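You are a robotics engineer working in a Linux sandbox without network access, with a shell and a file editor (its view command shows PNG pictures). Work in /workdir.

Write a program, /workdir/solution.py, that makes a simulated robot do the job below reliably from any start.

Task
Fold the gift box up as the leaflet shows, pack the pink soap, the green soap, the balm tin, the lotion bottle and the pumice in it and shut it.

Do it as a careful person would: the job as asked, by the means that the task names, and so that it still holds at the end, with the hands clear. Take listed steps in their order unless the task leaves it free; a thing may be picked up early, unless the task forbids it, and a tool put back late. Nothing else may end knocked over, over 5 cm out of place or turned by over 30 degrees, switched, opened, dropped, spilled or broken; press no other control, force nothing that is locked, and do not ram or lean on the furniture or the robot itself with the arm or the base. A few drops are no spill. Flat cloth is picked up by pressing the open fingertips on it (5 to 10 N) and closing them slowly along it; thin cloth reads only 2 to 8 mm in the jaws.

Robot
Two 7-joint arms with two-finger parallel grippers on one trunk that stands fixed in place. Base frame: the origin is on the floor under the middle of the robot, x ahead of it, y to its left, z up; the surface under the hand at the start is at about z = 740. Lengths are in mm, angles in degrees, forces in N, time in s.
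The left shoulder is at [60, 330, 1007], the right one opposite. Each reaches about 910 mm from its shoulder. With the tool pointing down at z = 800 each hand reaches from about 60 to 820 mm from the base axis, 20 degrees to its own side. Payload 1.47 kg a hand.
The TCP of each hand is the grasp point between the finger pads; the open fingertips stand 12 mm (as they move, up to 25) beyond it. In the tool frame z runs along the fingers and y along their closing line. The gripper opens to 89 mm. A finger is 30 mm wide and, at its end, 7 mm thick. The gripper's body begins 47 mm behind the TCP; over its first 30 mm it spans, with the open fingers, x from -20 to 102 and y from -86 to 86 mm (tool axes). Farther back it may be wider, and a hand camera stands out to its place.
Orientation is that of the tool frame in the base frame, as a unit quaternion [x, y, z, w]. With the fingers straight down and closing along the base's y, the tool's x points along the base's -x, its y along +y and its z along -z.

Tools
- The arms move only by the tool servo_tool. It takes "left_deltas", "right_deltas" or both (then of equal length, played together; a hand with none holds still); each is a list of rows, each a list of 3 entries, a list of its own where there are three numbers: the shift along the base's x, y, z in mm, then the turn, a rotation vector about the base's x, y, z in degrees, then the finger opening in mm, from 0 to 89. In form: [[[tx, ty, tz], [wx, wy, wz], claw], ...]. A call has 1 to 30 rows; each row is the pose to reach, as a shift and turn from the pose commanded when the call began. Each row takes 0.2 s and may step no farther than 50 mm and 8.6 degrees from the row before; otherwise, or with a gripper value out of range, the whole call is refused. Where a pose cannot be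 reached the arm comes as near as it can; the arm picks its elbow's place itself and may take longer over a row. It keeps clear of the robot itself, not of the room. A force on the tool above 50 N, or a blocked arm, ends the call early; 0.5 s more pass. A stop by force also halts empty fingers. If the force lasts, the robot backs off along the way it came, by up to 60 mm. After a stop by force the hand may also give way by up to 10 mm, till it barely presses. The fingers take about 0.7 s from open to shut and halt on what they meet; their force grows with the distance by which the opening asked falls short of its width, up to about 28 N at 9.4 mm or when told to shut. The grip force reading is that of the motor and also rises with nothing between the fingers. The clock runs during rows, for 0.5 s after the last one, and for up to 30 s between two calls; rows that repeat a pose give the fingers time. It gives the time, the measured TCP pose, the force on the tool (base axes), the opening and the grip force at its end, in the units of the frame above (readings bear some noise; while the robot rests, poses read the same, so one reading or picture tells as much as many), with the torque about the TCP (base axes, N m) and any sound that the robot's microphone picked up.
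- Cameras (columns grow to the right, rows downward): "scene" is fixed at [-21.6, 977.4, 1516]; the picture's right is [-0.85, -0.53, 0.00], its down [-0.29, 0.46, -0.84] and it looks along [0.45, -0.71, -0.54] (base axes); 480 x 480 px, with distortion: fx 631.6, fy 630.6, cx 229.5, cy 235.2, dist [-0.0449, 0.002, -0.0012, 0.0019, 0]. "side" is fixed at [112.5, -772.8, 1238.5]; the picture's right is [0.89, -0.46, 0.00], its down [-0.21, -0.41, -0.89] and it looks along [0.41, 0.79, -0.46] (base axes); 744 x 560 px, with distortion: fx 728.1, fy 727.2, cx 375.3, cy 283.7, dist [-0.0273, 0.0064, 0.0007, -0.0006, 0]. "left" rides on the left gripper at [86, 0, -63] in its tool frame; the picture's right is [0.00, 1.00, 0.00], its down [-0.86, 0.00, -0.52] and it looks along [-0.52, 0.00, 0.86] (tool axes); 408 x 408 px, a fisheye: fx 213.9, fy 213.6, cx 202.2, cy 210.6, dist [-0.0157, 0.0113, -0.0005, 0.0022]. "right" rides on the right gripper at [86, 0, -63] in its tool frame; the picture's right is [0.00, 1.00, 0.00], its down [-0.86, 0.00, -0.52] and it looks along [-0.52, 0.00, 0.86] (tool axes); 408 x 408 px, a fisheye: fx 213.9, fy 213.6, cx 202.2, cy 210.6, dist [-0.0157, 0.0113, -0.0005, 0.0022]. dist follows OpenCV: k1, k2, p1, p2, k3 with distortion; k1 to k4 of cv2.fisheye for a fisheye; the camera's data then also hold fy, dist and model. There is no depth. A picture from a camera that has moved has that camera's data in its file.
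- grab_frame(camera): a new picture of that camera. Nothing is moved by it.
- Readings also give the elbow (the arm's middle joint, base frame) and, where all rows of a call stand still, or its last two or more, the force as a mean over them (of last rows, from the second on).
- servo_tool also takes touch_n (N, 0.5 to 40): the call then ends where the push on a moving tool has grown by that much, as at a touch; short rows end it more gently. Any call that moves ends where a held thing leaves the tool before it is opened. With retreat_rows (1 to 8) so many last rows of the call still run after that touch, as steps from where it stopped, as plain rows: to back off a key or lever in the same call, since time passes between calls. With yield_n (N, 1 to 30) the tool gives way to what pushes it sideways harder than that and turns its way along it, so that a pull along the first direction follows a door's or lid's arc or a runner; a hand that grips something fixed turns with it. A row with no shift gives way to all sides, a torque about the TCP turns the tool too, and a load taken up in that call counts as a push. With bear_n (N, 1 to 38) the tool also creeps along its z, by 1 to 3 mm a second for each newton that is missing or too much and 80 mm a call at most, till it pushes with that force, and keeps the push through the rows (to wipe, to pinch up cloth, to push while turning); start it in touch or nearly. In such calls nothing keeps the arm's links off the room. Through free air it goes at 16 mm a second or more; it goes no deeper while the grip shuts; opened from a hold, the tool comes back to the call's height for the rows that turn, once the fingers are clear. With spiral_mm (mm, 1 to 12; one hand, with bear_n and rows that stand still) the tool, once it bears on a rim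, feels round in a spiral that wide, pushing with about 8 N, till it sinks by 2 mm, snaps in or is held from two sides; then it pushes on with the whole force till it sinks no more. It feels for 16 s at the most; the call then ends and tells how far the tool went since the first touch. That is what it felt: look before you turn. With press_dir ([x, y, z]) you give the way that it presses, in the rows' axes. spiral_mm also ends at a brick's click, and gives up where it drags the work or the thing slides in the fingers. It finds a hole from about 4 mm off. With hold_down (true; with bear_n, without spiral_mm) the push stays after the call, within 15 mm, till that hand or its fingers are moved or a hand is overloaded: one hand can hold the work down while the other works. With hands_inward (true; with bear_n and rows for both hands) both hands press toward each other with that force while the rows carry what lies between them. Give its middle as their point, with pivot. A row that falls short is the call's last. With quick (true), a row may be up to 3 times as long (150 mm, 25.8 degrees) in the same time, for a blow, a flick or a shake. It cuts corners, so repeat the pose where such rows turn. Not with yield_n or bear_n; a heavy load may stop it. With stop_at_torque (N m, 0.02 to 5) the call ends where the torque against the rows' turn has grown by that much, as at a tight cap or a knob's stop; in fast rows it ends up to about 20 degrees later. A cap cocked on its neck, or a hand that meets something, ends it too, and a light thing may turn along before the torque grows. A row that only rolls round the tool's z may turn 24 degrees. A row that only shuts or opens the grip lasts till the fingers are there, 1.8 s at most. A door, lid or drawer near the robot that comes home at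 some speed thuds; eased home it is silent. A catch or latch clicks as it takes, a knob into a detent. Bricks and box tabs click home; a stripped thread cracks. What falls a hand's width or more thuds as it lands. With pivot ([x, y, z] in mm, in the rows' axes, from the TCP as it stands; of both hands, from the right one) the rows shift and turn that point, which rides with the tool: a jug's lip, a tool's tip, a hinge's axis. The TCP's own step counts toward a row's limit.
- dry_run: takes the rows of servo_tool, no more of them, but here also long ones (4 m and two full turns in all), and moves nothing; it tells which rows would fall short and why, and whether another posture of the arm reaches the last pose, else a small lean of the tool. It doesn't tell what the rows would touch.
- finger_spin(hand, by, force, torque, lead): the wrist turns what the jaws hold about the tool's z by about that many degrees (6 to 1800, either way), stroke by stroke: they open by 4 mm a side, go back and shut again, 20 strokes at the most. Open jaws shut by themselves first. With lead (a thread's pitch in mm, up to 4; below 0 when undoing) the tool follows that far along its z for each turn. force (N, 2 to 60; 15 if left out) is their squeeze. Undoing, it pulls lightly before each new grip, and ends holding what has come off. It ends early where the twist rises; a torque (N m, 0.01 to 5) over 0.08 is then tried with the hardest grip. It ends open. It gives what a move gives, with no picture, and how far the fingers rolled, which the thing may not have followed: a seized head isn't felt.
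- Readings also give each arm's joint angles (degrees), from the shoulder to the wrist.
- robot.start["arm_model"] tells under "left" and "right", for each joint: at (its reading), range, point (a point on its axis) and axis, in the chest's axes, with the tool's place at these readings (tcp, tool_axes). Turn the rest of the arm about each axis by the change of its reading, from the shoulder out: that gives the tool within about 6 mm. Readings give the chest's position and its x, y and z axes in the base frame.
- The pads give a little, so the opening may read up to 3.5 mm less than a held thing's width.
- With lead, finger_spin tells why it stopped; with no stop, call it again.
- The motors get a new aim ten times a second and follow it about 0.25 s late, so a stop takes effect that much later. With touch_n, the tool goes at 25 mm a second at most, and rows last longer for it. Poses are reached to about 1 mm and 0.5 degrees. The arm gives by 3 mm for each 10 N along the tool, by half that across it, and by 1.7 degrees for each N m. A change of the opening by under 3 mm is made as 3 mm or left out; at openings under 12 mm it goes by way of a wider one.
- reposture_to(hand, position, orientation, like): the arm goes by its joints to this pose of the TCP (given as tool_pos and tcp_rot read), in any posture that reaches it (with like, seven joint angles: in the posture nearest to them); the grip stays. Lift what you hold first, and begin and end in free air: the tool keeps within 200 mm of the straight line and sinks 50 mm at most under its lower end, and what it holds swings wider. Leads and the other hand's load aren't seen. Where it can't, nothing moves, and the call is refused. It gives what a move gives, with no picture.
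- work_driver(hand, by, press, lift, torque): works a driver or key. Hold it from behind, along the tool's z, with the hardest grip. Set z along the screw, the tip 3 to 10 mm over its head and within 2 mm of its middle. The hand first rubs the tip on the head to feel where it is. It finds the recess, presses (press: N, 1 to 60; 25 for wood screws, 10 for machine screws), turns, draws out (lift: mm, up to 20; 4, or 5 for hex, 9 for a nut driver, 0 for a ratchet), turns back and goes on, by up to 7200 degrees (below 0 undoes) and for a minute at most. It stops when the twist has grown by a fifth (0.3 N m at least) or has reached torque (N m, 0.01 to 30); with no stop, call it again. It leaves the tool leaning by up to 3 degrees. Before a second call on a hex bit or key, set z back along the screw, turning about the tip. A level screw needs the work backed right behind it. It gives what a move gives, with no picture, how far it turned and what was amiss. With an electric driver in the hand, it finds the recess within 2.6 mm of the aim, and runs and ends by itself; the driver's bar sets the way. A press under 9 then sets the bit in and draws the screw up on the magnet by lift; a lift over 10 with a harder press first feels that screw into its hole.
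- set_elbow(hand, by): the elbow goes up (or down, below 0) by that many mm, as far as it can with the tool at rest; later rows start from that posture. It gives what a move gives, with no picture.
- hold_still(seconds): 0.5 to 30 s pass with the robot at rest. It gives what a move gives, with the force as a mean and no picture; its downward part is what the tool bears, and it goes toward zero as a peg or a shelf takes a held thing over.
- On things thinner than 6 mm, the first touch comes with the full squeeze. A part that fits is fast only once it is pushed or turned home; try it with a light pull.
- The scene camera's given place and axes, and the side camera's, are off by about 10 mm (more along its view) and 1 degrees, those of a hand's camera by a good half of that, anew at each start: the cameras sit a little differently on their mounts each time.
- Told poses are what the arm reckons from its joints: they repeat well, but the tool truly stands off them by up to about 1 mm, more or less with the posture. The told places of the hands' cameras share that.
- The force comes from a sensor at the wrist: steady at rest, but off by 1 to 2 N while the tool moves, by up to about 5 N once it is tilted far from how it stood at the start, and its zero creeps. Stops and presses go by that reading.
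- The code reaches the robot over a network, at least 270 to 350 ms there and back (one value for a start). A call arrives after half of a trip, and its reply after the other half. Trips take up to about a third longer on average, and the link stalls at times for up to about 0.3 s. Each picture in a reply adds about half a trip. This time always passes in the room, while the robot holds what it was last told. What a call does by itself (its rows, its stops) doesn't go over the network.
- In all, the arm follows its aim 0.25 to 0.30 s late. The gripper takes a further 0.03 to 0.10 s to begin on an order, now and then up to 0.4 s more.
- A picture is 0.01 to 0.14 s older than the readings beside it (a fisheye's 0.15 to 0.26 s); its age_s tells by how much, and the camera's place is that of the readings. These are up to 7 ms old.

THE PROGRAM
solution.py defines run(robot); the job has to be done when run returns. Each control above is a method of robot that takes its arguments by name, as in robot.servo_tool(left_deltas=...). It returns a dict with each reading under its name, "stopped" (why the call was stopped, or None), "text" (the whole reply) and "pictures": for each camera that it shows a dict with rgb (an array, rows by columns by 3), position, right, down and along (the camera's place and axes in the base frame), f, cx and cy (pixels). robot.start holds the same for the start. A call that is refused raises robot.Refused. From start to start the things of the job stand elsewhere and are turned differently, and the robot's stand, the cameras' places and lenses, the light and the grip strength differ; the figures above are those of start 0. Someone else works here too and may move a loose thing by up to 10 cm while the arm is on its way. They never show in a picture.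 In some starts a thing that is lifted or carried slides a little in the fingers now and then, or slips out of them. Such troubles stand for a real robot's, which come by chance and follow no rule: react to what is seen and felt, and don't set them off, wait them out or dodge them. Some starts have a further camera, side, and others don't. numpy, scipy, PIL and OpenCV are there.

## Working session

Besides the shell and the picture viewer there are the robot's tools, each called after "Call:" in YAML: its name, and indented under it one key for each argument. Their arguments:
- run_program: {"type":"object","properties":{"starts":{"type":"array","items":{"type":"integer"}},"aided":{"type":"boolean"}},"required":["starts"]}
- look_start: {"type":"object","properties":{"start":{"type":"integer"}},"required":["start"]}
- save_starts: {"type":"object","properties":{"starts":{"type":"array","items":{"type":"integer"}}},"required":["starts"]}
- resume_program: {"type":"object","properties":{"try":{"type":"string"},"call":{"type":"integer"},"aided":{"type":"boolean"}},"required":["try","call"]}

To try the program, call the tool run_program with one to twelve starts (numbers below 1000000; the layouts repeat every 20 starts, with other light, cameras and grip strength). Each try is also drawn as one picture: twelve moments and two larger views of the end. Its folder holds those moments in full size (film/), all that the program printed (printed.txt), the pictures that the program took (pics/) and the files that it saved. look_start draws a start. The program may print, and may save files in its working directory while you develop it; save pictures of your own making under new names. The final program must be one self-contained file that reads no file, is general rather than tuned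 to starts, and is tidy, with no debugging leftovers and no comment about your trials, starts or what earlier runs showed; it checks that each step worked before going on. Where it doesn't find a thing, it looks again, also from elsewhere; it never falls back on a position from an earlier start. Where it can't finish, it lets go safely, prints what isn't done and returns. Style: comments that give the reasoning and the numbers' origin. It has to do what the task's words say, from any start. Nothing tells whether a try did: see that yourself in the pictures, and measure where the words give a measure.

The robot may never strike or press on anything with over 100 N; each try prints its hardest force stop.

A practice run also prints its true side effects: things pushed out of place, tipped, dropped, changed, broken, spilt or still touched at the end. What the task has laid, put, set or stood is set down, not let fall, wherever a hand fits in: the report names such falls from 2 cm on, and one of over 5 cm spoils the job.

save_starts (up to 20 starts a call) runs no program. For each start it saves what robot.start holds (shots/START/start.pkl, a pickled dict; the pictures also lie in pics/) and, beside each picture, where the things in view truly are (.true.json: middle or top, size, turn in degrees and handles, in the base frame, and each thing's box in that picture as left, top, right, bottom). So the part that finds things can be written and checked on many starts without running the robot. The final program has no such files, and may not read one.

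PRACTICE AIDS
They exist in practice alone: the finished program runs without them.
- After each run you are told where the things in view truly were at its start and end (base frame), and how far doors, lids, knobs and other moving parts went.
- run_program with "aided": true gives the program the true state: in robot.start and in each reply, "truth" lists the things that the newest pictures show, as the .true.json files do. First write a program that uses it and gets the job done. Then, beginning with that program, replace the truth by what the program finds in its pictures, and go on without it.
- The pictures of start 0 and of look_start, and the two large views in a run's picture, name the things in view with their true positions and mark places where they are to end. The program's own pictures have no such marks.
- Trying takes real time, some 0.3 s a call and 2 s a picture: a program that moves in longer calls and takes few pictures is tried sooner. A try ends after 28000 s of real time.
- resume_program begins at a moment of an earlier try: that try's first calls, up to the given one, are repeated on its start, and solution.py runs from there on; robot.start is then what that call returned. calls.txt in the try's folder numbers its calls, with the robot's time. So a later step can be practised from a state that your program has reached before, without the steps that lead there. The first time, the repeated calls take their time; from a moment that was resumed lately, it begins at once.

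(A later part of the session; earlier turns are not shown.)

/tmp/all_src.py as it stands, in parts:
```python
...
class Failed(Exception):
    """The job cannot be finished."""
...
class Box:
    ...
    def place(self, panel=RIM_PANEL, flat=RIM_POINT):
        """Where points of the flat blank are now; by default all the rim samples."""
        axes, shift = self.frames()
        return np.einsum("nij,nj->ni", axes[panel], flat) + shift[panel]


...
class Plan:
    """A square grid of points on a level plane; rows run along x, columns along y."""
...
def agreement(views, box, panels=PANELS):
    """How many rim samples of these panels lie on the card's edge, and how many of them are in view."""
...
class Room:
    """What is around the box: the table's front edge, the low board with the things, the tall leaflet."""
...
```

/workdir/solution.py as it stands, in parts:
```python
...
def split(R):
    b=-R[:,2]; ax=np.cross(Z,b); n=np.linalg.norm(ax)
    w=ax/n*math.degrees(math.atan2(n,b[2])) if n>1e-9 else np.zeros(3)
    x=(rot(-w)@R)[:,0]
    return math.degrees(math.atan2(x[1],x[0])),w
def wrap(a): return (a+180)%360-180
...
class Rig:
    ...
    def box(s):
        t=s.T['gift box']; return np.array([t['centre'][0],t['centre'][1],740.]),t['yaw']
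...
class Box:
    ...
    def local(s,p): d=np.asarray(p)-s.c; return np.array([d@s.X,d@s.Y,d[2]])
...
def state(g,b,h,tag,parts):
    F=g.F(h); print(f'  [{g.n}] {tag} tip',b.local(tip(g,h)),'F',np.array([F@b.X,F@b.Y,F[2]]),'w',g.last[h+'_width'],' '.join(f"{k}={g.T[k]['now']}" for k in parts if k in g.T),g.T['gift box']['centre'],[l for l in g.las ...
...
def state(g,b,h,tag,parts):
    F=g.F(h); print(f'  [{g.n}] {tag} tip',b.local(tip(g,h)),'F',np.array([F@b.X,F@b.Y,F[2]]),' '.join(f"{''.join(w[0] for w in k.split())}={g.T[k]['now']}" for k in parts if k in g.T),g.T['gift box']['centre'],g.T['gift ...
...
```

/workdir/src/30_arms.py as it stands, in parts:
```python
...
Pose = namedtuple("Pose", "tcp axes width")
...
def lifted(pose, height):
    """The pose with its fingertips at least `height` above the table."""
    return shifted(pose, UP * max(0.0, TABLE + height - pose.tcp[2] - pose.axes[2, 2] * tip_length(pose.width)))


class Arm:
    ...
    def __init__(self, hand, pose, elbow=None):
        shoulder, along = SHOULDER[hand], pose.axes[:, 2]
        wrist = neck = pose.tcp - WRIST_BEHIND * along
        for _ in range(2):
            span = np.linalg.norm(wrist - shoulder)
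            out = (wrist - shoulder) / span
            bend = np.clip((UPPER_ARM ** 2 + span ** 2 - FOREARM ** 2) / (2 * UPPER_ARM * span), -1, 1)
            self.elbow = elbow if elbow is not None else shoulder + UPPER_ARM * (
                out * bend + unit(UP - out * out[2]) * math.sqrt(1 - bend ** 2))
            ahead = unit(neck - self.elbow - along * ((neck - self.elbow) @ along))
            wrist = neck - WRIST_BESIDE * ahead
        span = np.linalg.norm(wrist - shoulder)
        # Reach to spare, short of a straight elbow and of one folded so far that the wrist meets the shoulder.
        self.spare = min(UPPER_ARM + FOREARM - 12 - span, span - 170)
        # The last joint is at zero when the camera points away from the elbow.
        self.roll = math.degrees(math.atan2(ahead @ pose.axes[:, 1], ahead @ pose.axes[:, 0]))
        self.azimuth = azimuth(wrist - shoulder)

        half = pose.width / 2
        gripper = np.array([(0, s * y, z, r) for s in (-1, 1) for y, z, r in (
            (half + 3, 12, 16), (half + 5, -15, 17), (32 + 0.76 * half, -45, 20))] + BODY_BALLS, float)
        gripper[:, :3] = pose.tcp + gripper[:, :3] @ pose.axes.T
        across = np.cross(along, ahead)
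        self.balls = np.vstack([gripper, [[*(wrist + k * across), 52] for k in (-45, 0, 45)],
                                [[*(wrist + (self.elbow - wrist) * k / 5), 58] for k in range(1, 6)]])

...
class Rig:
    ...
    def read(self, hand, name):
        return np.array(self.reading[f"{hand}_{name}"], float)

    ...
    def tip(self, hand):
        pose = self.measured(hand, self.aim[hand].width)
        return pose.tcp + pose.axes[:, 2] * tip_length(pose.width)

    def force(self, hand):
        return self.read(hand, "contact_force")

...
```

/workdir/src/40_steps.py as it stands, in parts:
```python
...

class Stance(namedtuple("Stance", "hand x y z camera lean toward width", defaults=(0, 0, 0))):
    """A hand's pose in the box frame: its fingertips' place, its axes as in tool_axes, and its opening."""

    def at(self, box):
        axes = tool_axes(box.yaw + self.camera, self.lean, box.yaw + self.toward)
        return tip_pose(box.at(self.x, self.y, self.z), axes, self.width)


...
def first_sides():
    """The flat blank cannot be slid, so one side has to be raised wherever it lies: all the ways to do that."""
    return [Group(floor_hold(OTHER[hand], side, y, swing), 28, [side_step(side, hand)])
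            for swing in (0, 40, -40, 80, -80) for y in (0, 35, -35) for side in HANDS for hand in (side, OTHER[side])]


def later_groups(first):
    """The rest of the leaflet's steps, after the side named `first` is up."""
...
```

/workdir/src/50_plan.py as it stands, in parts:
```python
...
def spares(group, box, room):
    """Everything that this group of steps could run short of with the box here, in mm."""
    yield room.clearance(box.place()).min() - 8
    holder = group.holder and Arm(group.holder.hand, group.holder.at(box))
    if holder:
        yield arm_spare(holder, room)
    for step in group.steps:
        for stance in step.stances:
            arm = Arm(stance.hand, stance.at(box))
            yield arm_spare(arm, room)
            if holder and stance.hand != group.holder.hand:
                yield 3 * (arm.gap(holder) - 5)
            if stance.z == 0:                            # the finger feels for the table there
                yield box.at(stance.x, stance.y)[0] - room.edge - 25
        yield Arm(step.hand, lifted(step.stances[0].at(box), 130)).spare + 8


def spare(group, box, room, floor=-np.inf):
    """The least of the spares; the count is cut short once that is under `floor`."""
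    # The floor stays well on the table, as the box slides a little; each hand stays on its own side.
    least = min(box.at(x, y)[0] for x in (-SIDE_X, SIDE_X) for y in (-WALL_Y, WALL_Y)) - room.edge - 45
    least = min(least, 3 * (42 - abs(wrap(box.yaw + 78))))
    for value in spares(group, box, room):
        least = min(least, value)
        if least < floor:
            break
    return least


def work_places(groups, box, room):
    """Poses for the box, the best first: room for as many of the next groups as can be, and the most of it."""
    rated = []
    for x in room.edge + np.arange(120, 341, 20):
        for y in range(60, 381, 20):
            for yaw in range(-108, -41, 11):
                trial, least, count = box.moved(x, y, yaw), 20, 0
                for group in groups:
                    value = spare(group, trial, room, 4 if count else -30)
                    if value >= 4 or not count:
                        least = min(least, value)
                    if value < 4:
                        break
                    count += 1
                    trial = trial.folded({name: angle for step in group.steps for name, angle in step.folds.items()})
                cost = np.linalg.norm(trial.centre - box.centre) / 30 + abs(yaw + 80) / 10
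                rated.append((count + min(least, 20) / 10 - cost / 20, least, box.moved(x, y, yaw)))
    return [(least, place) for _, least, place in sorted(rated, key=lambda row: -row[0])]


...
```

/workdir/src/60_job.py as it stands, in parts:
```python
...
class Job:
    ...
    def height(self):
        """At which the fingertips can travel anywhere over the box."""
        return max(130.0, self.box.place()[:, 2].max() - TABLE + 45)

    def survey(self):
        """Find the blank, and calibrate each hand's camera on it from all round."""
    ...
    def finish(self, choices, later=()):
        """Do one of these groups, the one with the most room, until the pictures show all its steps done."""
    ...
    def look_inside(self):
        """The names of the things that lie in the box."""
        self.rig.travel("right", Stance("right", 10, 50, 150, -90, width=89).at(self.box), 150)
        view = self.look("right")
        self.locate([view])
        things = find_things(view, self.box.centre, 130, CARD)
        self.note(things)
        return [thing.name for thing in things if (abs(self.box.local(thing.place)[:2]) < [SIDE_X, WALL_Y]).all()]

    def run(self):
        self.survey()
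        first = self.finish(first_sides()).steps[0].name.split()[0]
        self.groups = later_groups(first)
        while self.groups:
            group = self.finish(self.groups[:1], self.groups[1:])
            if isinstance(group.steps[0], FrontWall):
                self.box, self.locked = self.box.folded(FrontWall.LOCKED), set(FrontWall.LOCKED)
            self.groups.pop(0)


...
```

View /workdir/m.png

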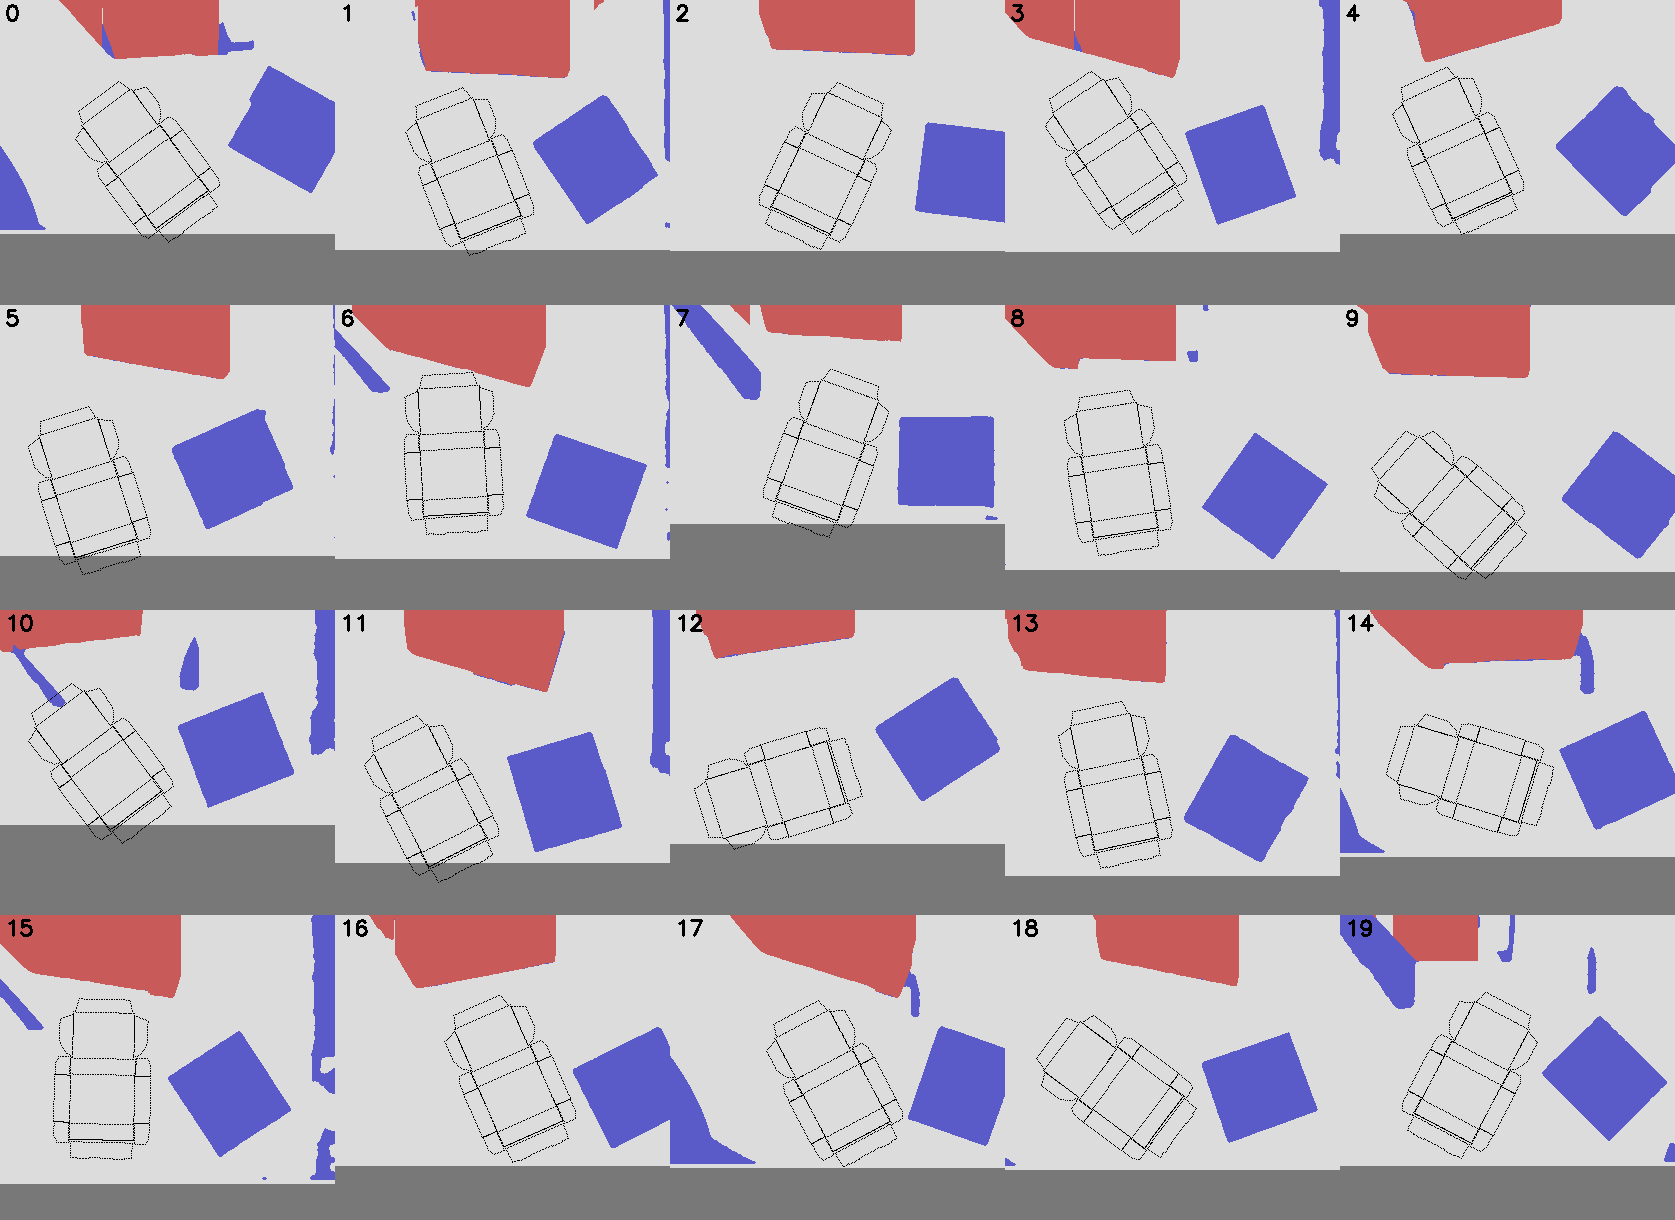

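```bash
cd /workdir; python3 - <<'E'
p='src/30_arms.py'; s=open(p).read()
s=s.replace("span - 170)","span - 148)")
open(p,'w').write(s)
p='src/50_plan.py'; s=open(p).read()
s=s.replace('''    # The floor stays well on the table, as the box slides a little; each hand stays on its own side.
    least = min(box.at(x, y)[0] for x in (-SIDE_X, SIDE_X) for y in (-WALL_Y, WALL_Y)) - room.edge - 45
    least = min(least, 3 * (42 - abs(wrap(box.yaw + 78))))
''','''    # The floor stays on the table, and well on it where nothing holds it; each hand stays on its own side.
    least = min(box.at(x, y)[0] for x in (-SIDE_X, SIDE_X) for y in (-WALL_Y, WALL_Y)) - room.edge
    least = min(least + (10 if group.holder else -30), 3 * (42 - abs(wrap(box.yaw + 78))))
''')
s=s.replace("np.arange(120, 341, 20)","np.arange(80, 321, 20)").replace("lifted(step.stances[0].at(box), 130)).spare + 8","lifted(step.stances[0].at(box), HOVER)).spare + 8")
open(p,'w').write(s)
p='src/40_steps.py'; s=open(p).read()
s=s.replace("class Stance(","HOVER = 115.0       # fingertips this high pass over the walls, and their camera takes in the whole box\n\n\nclass Stance(",1)
open(p,'w').write(s)
p='src/60_job.py'; s=open(p).read()
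s=s.replace("max(130.0, self.box","max(HOVER, self.box")
s=s.replace('Stance("right", 10, 50, 150, -90, width=89).at(self.box), 150)','Stance("right", 20, 40, 140, -90, 8, -45, 89).at(self.box), 140)')
open(p,'w').write(s)
E
cat > dev/debug.py <<'E'

# ================================================================ development only
import pickle,base64,zlib,traceback,time as _time
np.set_printoptions(precision=1,suppress=True,linewidth=220)
class Spy:
    def __init__(s,r,n=0): s.r=r; s.n=n; s.start=r.start; s.Refused=r.Refused; s.T={}; s.fresh={}; s.t=r.start['time']; s.note(r.start)
    def note(s,o):
        for t in o.get('truth') or []: s.T[t['name'].replace('gift box ','').replace('lid wing','wing').replace('lid flap','flap')]=t
    def __getattr__(s,name):
        def call(**kw):
            o=getattr(s.r,name)(**kw); s.n+=1; s.t=o.get('time',s.t); s.note(o)
            x=[l for l in o['text'].split('\n') if not l.startswith(('left_','right_','chest','time','stopped','stops so','picture','truth')) and 'joints allow' not in l and name!='grab_frame']
            if x or (o.get('stopped') and 'touch_n' not in kw): print(f'   ~[{s.n}]',(o.get('stopped') or '')[:150],[l[:160] for l in x])
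            return o
        return call
SPY=None
def P(*a): print(f'[{SPY.n} {SPY.t:.0f}s]',*a)
def ab(k): return ''.join(w[0] for w in k.split()) if ' ' in k else k[:2]
def show(job,tag):
    b=job.box; o=f'{tag} box {b.centre[:2]} {b.yaw:.1f}'; T=SPY.T
    if 'gift box' in T: t=T['gift box']; o+=f" err {b.local(np.array(t['centre'],float))[:2]*-1} {wrap(b.yaw-t['yaw']):.1f}"+(f" TILT {t['tilt']}" if t.get('tilt') else '')
    o+=' '+' '.join(f"{ab(k)}={a:.0f}"+(f"/{T[k]['now']:.0f}" if k in T and 'now' in T[k] else '') for k,a in b.folds.items() if k not in job.locked and (a>3 or T.get(k,{}).get('now',0)>3))
    P(o)
def wrap_(cls,name,before=None,after=None):
    f=getattr(cls,name)
    def g(self,*a,**k):
        if before: before(self,*a,**k)
        r=f(self,*a,**k)
        if after: after(self,r,*a,**k)
        return r
    setattr(cls,name,g)
JOB=None
def loc_after(job,r,views,steps=()):
    h,d=agreement(views,job.box); show(job,f"  {'see' if r else 'LOST'}{len(views)} {h}/{d}")
wrap_(Job,'locate',after=loc_after)
def save(job,choices,later=()):
    P('== group',[s.name for s in choices[0].steps] if len(choices)==1 else 'first side')
    r=job.room; st=dict(n=SPY.n,mounts=job.mounts,box=(*job.box.centre[:2],job.box.yaw,job.box.folds),locked=job.locked,seen=job.seen,left=len(job.groups),first=getattr(job,'first',None),
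        room=(r.edge,r.low.astype(np.int16),r.tall.astype(np.int16)),aim={h:tuple(p) for h,p in job.rig.aim.items()})
    open(f'state_{SPY.n:03d}.pkl','wb').write(zlib.compress(pickle.dumps(st)))
    if STOP_AT is not None and (len(job.groups) or 9)<=STOP_AT: raise Failed('dev stop')
def fin(job,r,choices,later=()):
    if len(choices)>1: job.first=r.steps[0].name.split()[0]
wrap_(Job,'finish',before=save,after=fin)
wrap_(Job,'survey',after=lambda job,r:(show(job,'survey'),P('edge',job.room.edge,{h:m.round(2).tolist() for h,m in job.mounts.items()},{k:v[:2].round().tolist() for k,v in job.seen.items()})))
def tipinfo(h):
    g=JOB.rig; return f"{h[0]} tip {JOB.box.local(g.tip(h))} F {g.force(h)@JOB.box.basis} w {g.read(h,'width')}"
wrap_(Job,'hold',after=lambda job,r,s,f:P('  hold',tipinfo(s.hand)))
for c in (Flap,Ear,FrontWall,BackWall,Pack,Shut): wrap_(c,'work',before=lambda s,job:P('  step',s.name,s.hand))
wrap_(Job,'make_room',before=lambda job,g:P(f'  spare {spare(g[0],job.box,job.room):.0f}'))
wrap_(Rig,'jump',before=lambda g,h,p:P('  jump',h))
wrap_(Rig,'make_way',after=lambda g,r,h,z:r and P('  parked',h))
wrap_(Rig,'grip',after=lambda g,r,h,w:P('   grip',w,tipinfo(h)))
def found(job,r,name):
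    t=SPY.T.get(name); P(f'   found {name} misfit {r[0].misfit:.1f} base {r[1]}',r[0].place[:2],round(r[0].yaw),*((np.array(t['centre']),t['yaw']) if t else ()))
wrap_(Job,'find',after=found)
wrap_(Job,'look_inside',after=lambda job,r:P('   inside',r,{k[:3]:(job.box.local(np.array(SPY.T[k]['centre'],float)).round().tolist(),round(wrap(SPY.T[k]['yaw']-job.box.yaw))) for k in LOOKS if k in SPY.T and k in r}))
def verbose(g,r,ways,*a,**k):
    if JOB.box is not None and any(t in CUR for t in VERBOSE):
        P('      ',' | '.join(tipinfo(h) for h in ways),[x for x in k if x in('touch_n','bear_n')] or '',' '.join(f"{ab(n)}={t['now']:.0f}" for n,t in SPY.T.items() if 'now' in t and abs(t['now'])>1 and n not in JOB.locked))
CUR=''
def setcur(s,job):
    global CUR; CUR=s.name
for c in (Flap,Ear,FrontWall,BackWall,Pack,Shut): wrap_(c,'work',before=setcur)
wrap_(Job,'inspect',before=lambda job,steps=():globals().__setitem__('CUR','inspect'))
wrap_(Rig,'play',after=verbose)
_Job=Job; _run=run
class Job(_Job):
    def __init__(s,robot):
        global JOB; super().__init__(robot); JOB=s
    def run(s):
        try:
            if not RESUME: return super().run()
            st=pickle.loads(zlib.decompress(base64.b64decode(RESUME))); SPY.n=st['n']
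            s.mounts,s.box,s.locked,s.seen=st['mounts'],Box(*st['box']),st['locked'],st['seen']; s.rig.aim={h:Pose(*p) for h,p in st['aim'].items()}
            r=s.room=s.rig.room=Room.__new__(Room); r.plan=Plan((480,100),620,3.0); r.edge,r.low,r.tall=st['room'][0],st['room'][1].astype(float),st['room'][2].astype(float)
            s.first=st['first']
            if s.first: s.groups=later_groups(s.first)[-st['left']:]
            s.go_on()
        except Failed: raise
        except Exception: traceback.print_exc(); print(traceback.format_exc()); raise
def run(robot):
    global SPY; SPY=Spy(robot); _run(SPY); P('end')
E
cat > dev/mk.py <<'E'
"""mk.py [final] [resume=state.pkl] [stop=groups left] [v=name,name]"""
import sys,glob,base64,py_compile
a=dict(x.split('=',1) if '=' in x else (x,1) for x in sys.argv[1:])
src=''.join(open(f).read() for f in sorted(glob.glob('/workdir/src/[0-9]*.py')))
if 'final' not in a:
    src+=f"\nSTOP_AT={a.get('stop')}\nVERBOSE={a['v'].split(',') if 'v' in a else []}\n"+open('/workdir/dev/debug.py').read()
    if 'extra' in a: src+=open(a['extra']).read()
    src+=f"\nRESUME={base64.b64encode(open(a['resume'],'rb').read()) if 'resume' in a else None}\n"
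open('/workdir/solution.py','w').write(src); py_compile.compile('/workdir/solution.py',doraise=True); print(len(src.splitlines()),'lines')
E
python3 - <<'E'
p='/workdir/src/60_job.py'; s=open(p).read()
s=s.replace('''        self.survey()
        first = self.finish(first_sides()).steps[0].name.split()[0]
        self.groups = later_groups(first)
        while''','''        self.survey()
        self.go_on()

    def go_on(self):
        if not self.groups:
            self.groups = later_groups(self.finish(first_sides()).steps[0].name.split()[0])
        while''')
open(p,'w').write(s)
E
(python3 dev/t_plan.py 0 1 2 3 4 5 6 7 8 9 > /tmp/a.txt &  python3 dev/t_plan.py 10 11 12 13 14 15 16 17 18 19 > /tmp/b.txt; wait); cat /tmp/a.txt /tmp/b.txt | tr '\n' ' ' | sed 's/s \([0-9]* edge\)/s\n\1/g; s/  */ /g; s/#0 //g; s/ [lr][-+]1 c-*90 f[0-9]*//g; s/first //g'; python3 dev/mk.py "v=front wall,back wall,lid"
```

```text
0 edge 282 [453. 130. -54.] left side by left y0 t0 26 [14] 1: ->(462,120,-75) [30] 2: ->(502,240,-64) [10] 3: ->(402,100,-86) [9] [29] [16] [9] [9] 12s
1 edge 234 [415. 181. -68.] left side by left y0 t0 34 [28] 1: ->(414,160,-86) [21] 2: ->(454,280,-64) [11] 3: ->(354,200,-86) [10] [31] [22] [9] [9] 14s
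2 edge 231 [ 433. 160. -115.] left side by left y0 t40 62 0: ->(471,160,-75) [27] [38] [24] 3: ->(391,140,-86) [33] [51] [22] [49] [49] 19s
3 edge 228 [479. 242. -57.] left side by left y0 t0 29 0: ->(428,240,-86) [22] [26] 2: ->(448,240,-64) [17] 3: ->(328,240,-86) [15] [25] [14] 6: ->(368,220,-86) [29] [29] 22s
4 edge 282 [478. 228. -66.] left side by left y0 t0 18 0: ->(462,200,-86) [27] [37] 2: ->(522,80,-86) [17] 3: ->(402,140,-86) [22] [33] [20] [9] [9] 18s
5 edge 231 [371. 322. -73.] left side by left y0 t0 65 0: ->(411,260,-86) [18] [23] 2: ->(471,260,-75) [24] 3: ->(311,260,-86) [6] [9] [9] 6: ->(371,220,-86) [29] [29] 20s
6 edge 222 [478. 248. -87.] left side by left y0 t0 -2 0: ->(422,240,-86) [26] [30] 2: ->(462,260,-75) [19] 3: ->(362,180,-86) [16] [33] [28] [29] [29] 16s
7 edge 327 [ 484. 152. -110.] left side by left y0 t0 32 0: ->(487,140,-86) [33] [36] 2: ->(567,160,-86) [9] 3: ->(407,140,-86) [9] [9] [9] 6: ->(467,140,-86) [29] [29] 16s
8 edge 189 [421. 260. -81.] left side by left y0 t0 65 [2] [20] [11] [2] 4: ->(389,220,-97) [21] [24] [22] [25] 6s
9 edge 183 [348. 236. -42.] right side by right y0 t140 39 0: ->(423,240,-86) [30] [25] [17] 3: ->(343,200,-86) [23] [40] [30] [49] [40] 15s
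10 edge 339 [479. 269. -53.] left side by left y0 t0 -8 0: ->(439,220,-86) [17] [25] 2: ->(579,180,-75) [9] 3: ->(439,220,-75) [13] 4: ->(419,260,-97) [-4] 5: ->(439,260,-108) [-2] 6: ->(459,180,-86) [9] [9] 20s
11 edge 225 [366. 291. -63.] left side by left y0 t0 31 0: ->(405,260,-86) [15] [18] 2: ->(465,260,-75) [24] 3: ->(305,260,-86) [6] [9] [9] 6: ->(365,220,-86) [29] [29] 23s
12 edge 282 [462. 222. 17.] right side by left y0 t180 65 0: ->(442,220,-86) [39] [27] 2: ->(522,220,-75) [24] 3: ->(402,160,-86) [30] [13] [8] [9] [9] 22s
13 edge 186 [401. 265. -78.] left side by left y0 t0 35 [5] 1: ->(426,240,-86) [27] [17] 3: ->(346,220,-86) [23] [37] [15] [41] [33] 13s
14 edge 243 [475. 157. -17.] right side by left y-35 t180 29 0: ->(483,140,-75) [27] [27] [24] 3: ->(383,140,-86) [39] [39] [22] [29] [29] 16s
15 edge 177 [431. 297. -91.] left side by left y0 t0 23 0: ->(397,280,-86) [11] [16] 2: ->(417,260,-75) [24] 3: ->(317,260,-86) [7] [16] [8] [19] [22] 17s
16 edge 231 [439. 58. -66.] left side by left y35 t0 24 0: ->(471,80,-97) [19] [19] [18] 3: ->(371,140,-86) [22] [52] [22] [29] [29] 14s
17 edge 225 [427. 86. -62.] left side by left y0 t0 13 [5] [1] 2: ->(465,140,-75) [24] 3: ->(385,140,-86) [29] [54] [22] [49] [49] 11s
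18 edge 219 [435. 225. -37.] right side by right y0 t180 27 0: ->(439,180,-64) [11] [12] [8] [11] 4: ->(359,180,-86) [20] [25] [29] [29] 13s
19 edge 231 [ 452. 239. -118.] left side by left y0 t40 50 0: ->(471,200,-86) [18] [28] [17] 3: ->(371,180,-86) [20] [31] [21] [29] [29] 15s 1504 lines
```

```bash
cd /workdir; ls; wc -l src/*.py; cat src/00_head.py src/10_geom.py
```

```text
__pycache__
dev
m.png
m2.png
m_left.png
m_scene.png
m_side.png
pics
runs
shots
solution.py
src
start0
t_sum.py
   35 src/00_head.py
  146 src/10_geom.py
  221 src/20_vision.py
  106 src/25_room.py
  232 src/30_arms.py
  340 src/40_steps.py
   74 src/50_plan.py
  262 src/60_job.py
 1416 total
"""Fold the gift box as the leaflet shows, pack the five things in it and shut it.

One hand holds the blank down while a shut fingertip of the other lifts a
panel by its cut edge and folds it past upright, since card springs back by
about half.  The hand cameras calibrate themselves on the flat blank and then
follow the box by fitting a hinged model of it to its yellow outline, which
also tells how far each fold has stayed.

Lengths are in mm, angles in degrees, forces in N.  Box frame: origin on the
table under the middle of the floor, X toward the right side, Y toward the lid.
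"""
import math
from collections import namedtuple
from functools import lru_cache

import cv2
import numpy as np
from scipy.optimize import least_squares
from scipy.spatial.transform import Rotation

TABLE = 740.0                      # height of the table, from the task
UP = np.array([0.0, 0.0, 1.0])
HANDS = ("left", "right")
OTHER = {"left": "right", "right": "left"}
SIGN = {"left": -1, "right": 1}    # sign of X on that side of the box


class Upset(Exception):
    """A move went otherwise than planned: the hands must come up and look before anything is tried again."""


class Failed(Exception):
    """The job cannot be finished."""


# ---------------------------------------------------------------- geometry

def sind(a):
    return math.sin(math.radians(a))


def cosd(a):
    return math.cos(math.radians(a))


def wrap(a):
    return (a + 180) % 360 - 180


def heading(a):
    """Level unit vector at azimuth a."""
    return np.array([cosd(a), sind(a), 0.0])


def unit(v):
    return v / np.linalg.norm(v)


def azimuth(v):
    return math.degrees(math.atan2(v[1], v[0]))


def turn(vector):
    return Rotation.from_rotvec(np.asarray(vector, float), degrees=True).as_matrix()


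def turn_vector(matrix):
    return Rotation.from_matrix(matrix).as_rotvec(degrees=True)


def tool_axes(camera, lean=0.0, toward=0.0):
    """Fingers down, the camera on the side of azimuth `camera`, the body leaning toward an azimuth."""
    return turn(heading(toward + 90) * lean) @ turn(UP * camera) @ np.diag([1.0, -1.0, -1.0])


def split_axes(axes):
    """The reverse of tool_axes: the camera's azimuth, and the lean as a rotation vector."""
    body = -axes[:, 2]
    axis = np.cross(UP, body)
    size = np.linalg.norm(axis)
    lean = axis / size * math.degrees(math.atan2(size, body[2])) if size > 1e-9 else np.zeros(3)
    return azimuth((turn(-lean) @ axes)[:, 0]), lean


def both_ways(half):
    """An outline that is symmetric in X, from its right half."""
    return half + [(-x, y) for x, y in reversed(half)]


# The blank as measured in rectified pictures.  Each panel has its parent, a point of its crease,
# the azimuth in which it points away from that crease, and its outline, all lying flat.
CARD = 2.6
SIDE_X, WALL_Y, EAR_Y, WING_X = 96.5, 74.1, 70.6, 92.0
TOP_Y, INNER_Y, LID_Y, FLAP_Y = -121.8, -129.2, 122.1, 260.2
SIDE_LENGTH, INNER_EDGE, FLAP_LENGTH, WING_LENGTH = 48.0, -176.0, 39.5, 40.0
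PANELS = {
    "floor": (None, (0, 0), 0, both_ways([(SIDE_X, -WALL_Y), (SIDE_X, WALL_Y)])),
    "front wall": ("floor", (0, -WALL_Y), -90, both_ways([(96.5, TOP_Y), (96.5, -WALL_Y)])),
    "wall top": ("front wall", (0, TOP_Y), -90, both_ways([(94, INNER_Y), (94, TOP_Y)])),
    "inner wall": ("wall top", (0, INNER_Y), -90, both_ways(
        [(35, INNER_EDGE), (37, -179), (70, -179), (72, INNER_EDGE), (91.2, INNER_EDGE), (93.8, INNER_Y)])),
    "back wall": ("floor", (0, WALL_Y), 90, both_ways([(96.5, WALL_Y), (96.5, LID_Y)])),
    "lid": ("back wall", (0, LID_Y), 90, both_ways([(WING_X, LID_Y), (WING_X, FLAP_Y)])),
    "flap": ("lid", (0, FLAP_Y), 90, both_ways([(87.3, FLAP_Y), (75.6, FLAP_Y + FLAP_LENGTH)])),
}
for _side, _s in SIGN.items():
    for _name, _parent, (_x, _y), _out, _outline in (
            ("side", "floor", (SIDE_X, 0), 90 - 90 * _s,
             [(SIDE_X, -EAR_Y), (144.5, -EAR_Y), (144.5, EAR_Y), (SIDE_X, EAR_Y)]),
            ("front ear", _side + " side", (120, -EAR_Y), -90,
             [(99, -EAR_Y), (99, -131.5), (133, -131.5), (142.7, -112), (142.7, -EAR_Y)]),
            ("back ear", _side + " side", (120, EAR_Y), 90,
             [(99, EAR_Y), (99, 125.6), (133, 125.6), (142.7, 106), (142.7, EAR_Y)]),
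            ("wing", "lid", (WING_X, 190), 90 - 90 * _s,
             [(WING_X, 127.3), (111, 136.5), (123.5, 154), (132, 174), (132, 238), (WING_X, 253.7)])):
        PANELS[f"{_side} {_name}"] = (_parent, (_s * _x, _y), _out, [(_s * x, y) for x, y in _outline])


def rim_samples(spacing=5.0):
    """Points along all panel rims in the card's middle plane: panel number, place, outward direction."""
    rows = []
    for number, (_, _, _, outline) in enumerate(PANELS.values()):
        corners = np.array(outline, float)
        sense = np.sign(cv2.contourArea(corners.astype(np.float32), True))
        for a, b in zip(corners, np.roll(corners, -1, axis=0)):
            length = np.linalg.norm(b - a)
            out = sense * np.array([b[1] - a[1], a[0] - b[0]]) / length
            count = max(1, round(length / spacing))
            rows += [[number, *(a + (b - a) * i / count), CARD / 2, *out, 0, i > 0] for i in range(count)]
    rows = np.array(rows)
    return rows[:, 0].astype(int), rows[:, 1:4], rows[:, 4:7], rows[:, 7] > 0


RIM_PANEL, RIM_POINT, RIM_OUT, RIM_STRAIGHT = rim_samples()


@lru_cache(maxsize=64)
def panel_frames(angles):
    """For each panel, the rotation and the shift in the box frame that take it from flat to folded."""
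    frames = {None: (np.eye(3), np.zeros(3))}
    for (name, (parent, crease, out, _)), angle in zip(PANELS.items(), angles):
        axes, shift = frames[parent]
        folded = axes @ turn(heading(out - 90) * angle)
        frames[name] = (folded, shift + (axes - folded) @ [*crease, CARD / 2])
    return np.array([frames[name][0] for name in PANELS]), np.array([frames[name][1] for name in PANELS])


class Box:
    """Where the box lies on the table, and the angle of each of its creases."""

    def __init__(self, x, y, yaw, folds=None):
        self.centre, self.yaw = np.array([x, y, TABLE]), yaw
        self.X, self.Y = heading(yaw), heading(yaw + 90)
        self.basis = np.array([self.X, self.Y, UP]).T
        self.folds = {**dict.fromkeys(PANELS, 0.0), **(folds or {})}

    def at(self, x, y, z=0.0):
        return self.centre + self.basis @ [x, y, z]

    def local(self, point):
        return (point - self.centre) @ self.basis

    def toward(self, angle):
        return heading(self.yaw + angle)

    def moved(self, x, y, yaw):
        return Box(x, y, yaw, self.folds)

    def folded(self, folds):
        return Box(*self.centre[:2], self.yaw, {**self.folds, **folds})

    def frames(self):
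        axes, shift = panel_frames(tuple(self.folds.values()))
        return self.basis @ axes, self.centre + shift @ self.basis.T

    def place(self, panel=RIM_PANEL, flat=RIM_POINT):
        """Where points of the flat blank are now; by default all the rim samples."""
        axes, shift = self.frames()
        return np.einsum("nij,nj->ni", axes[panel], flat) + shift[panel]
```

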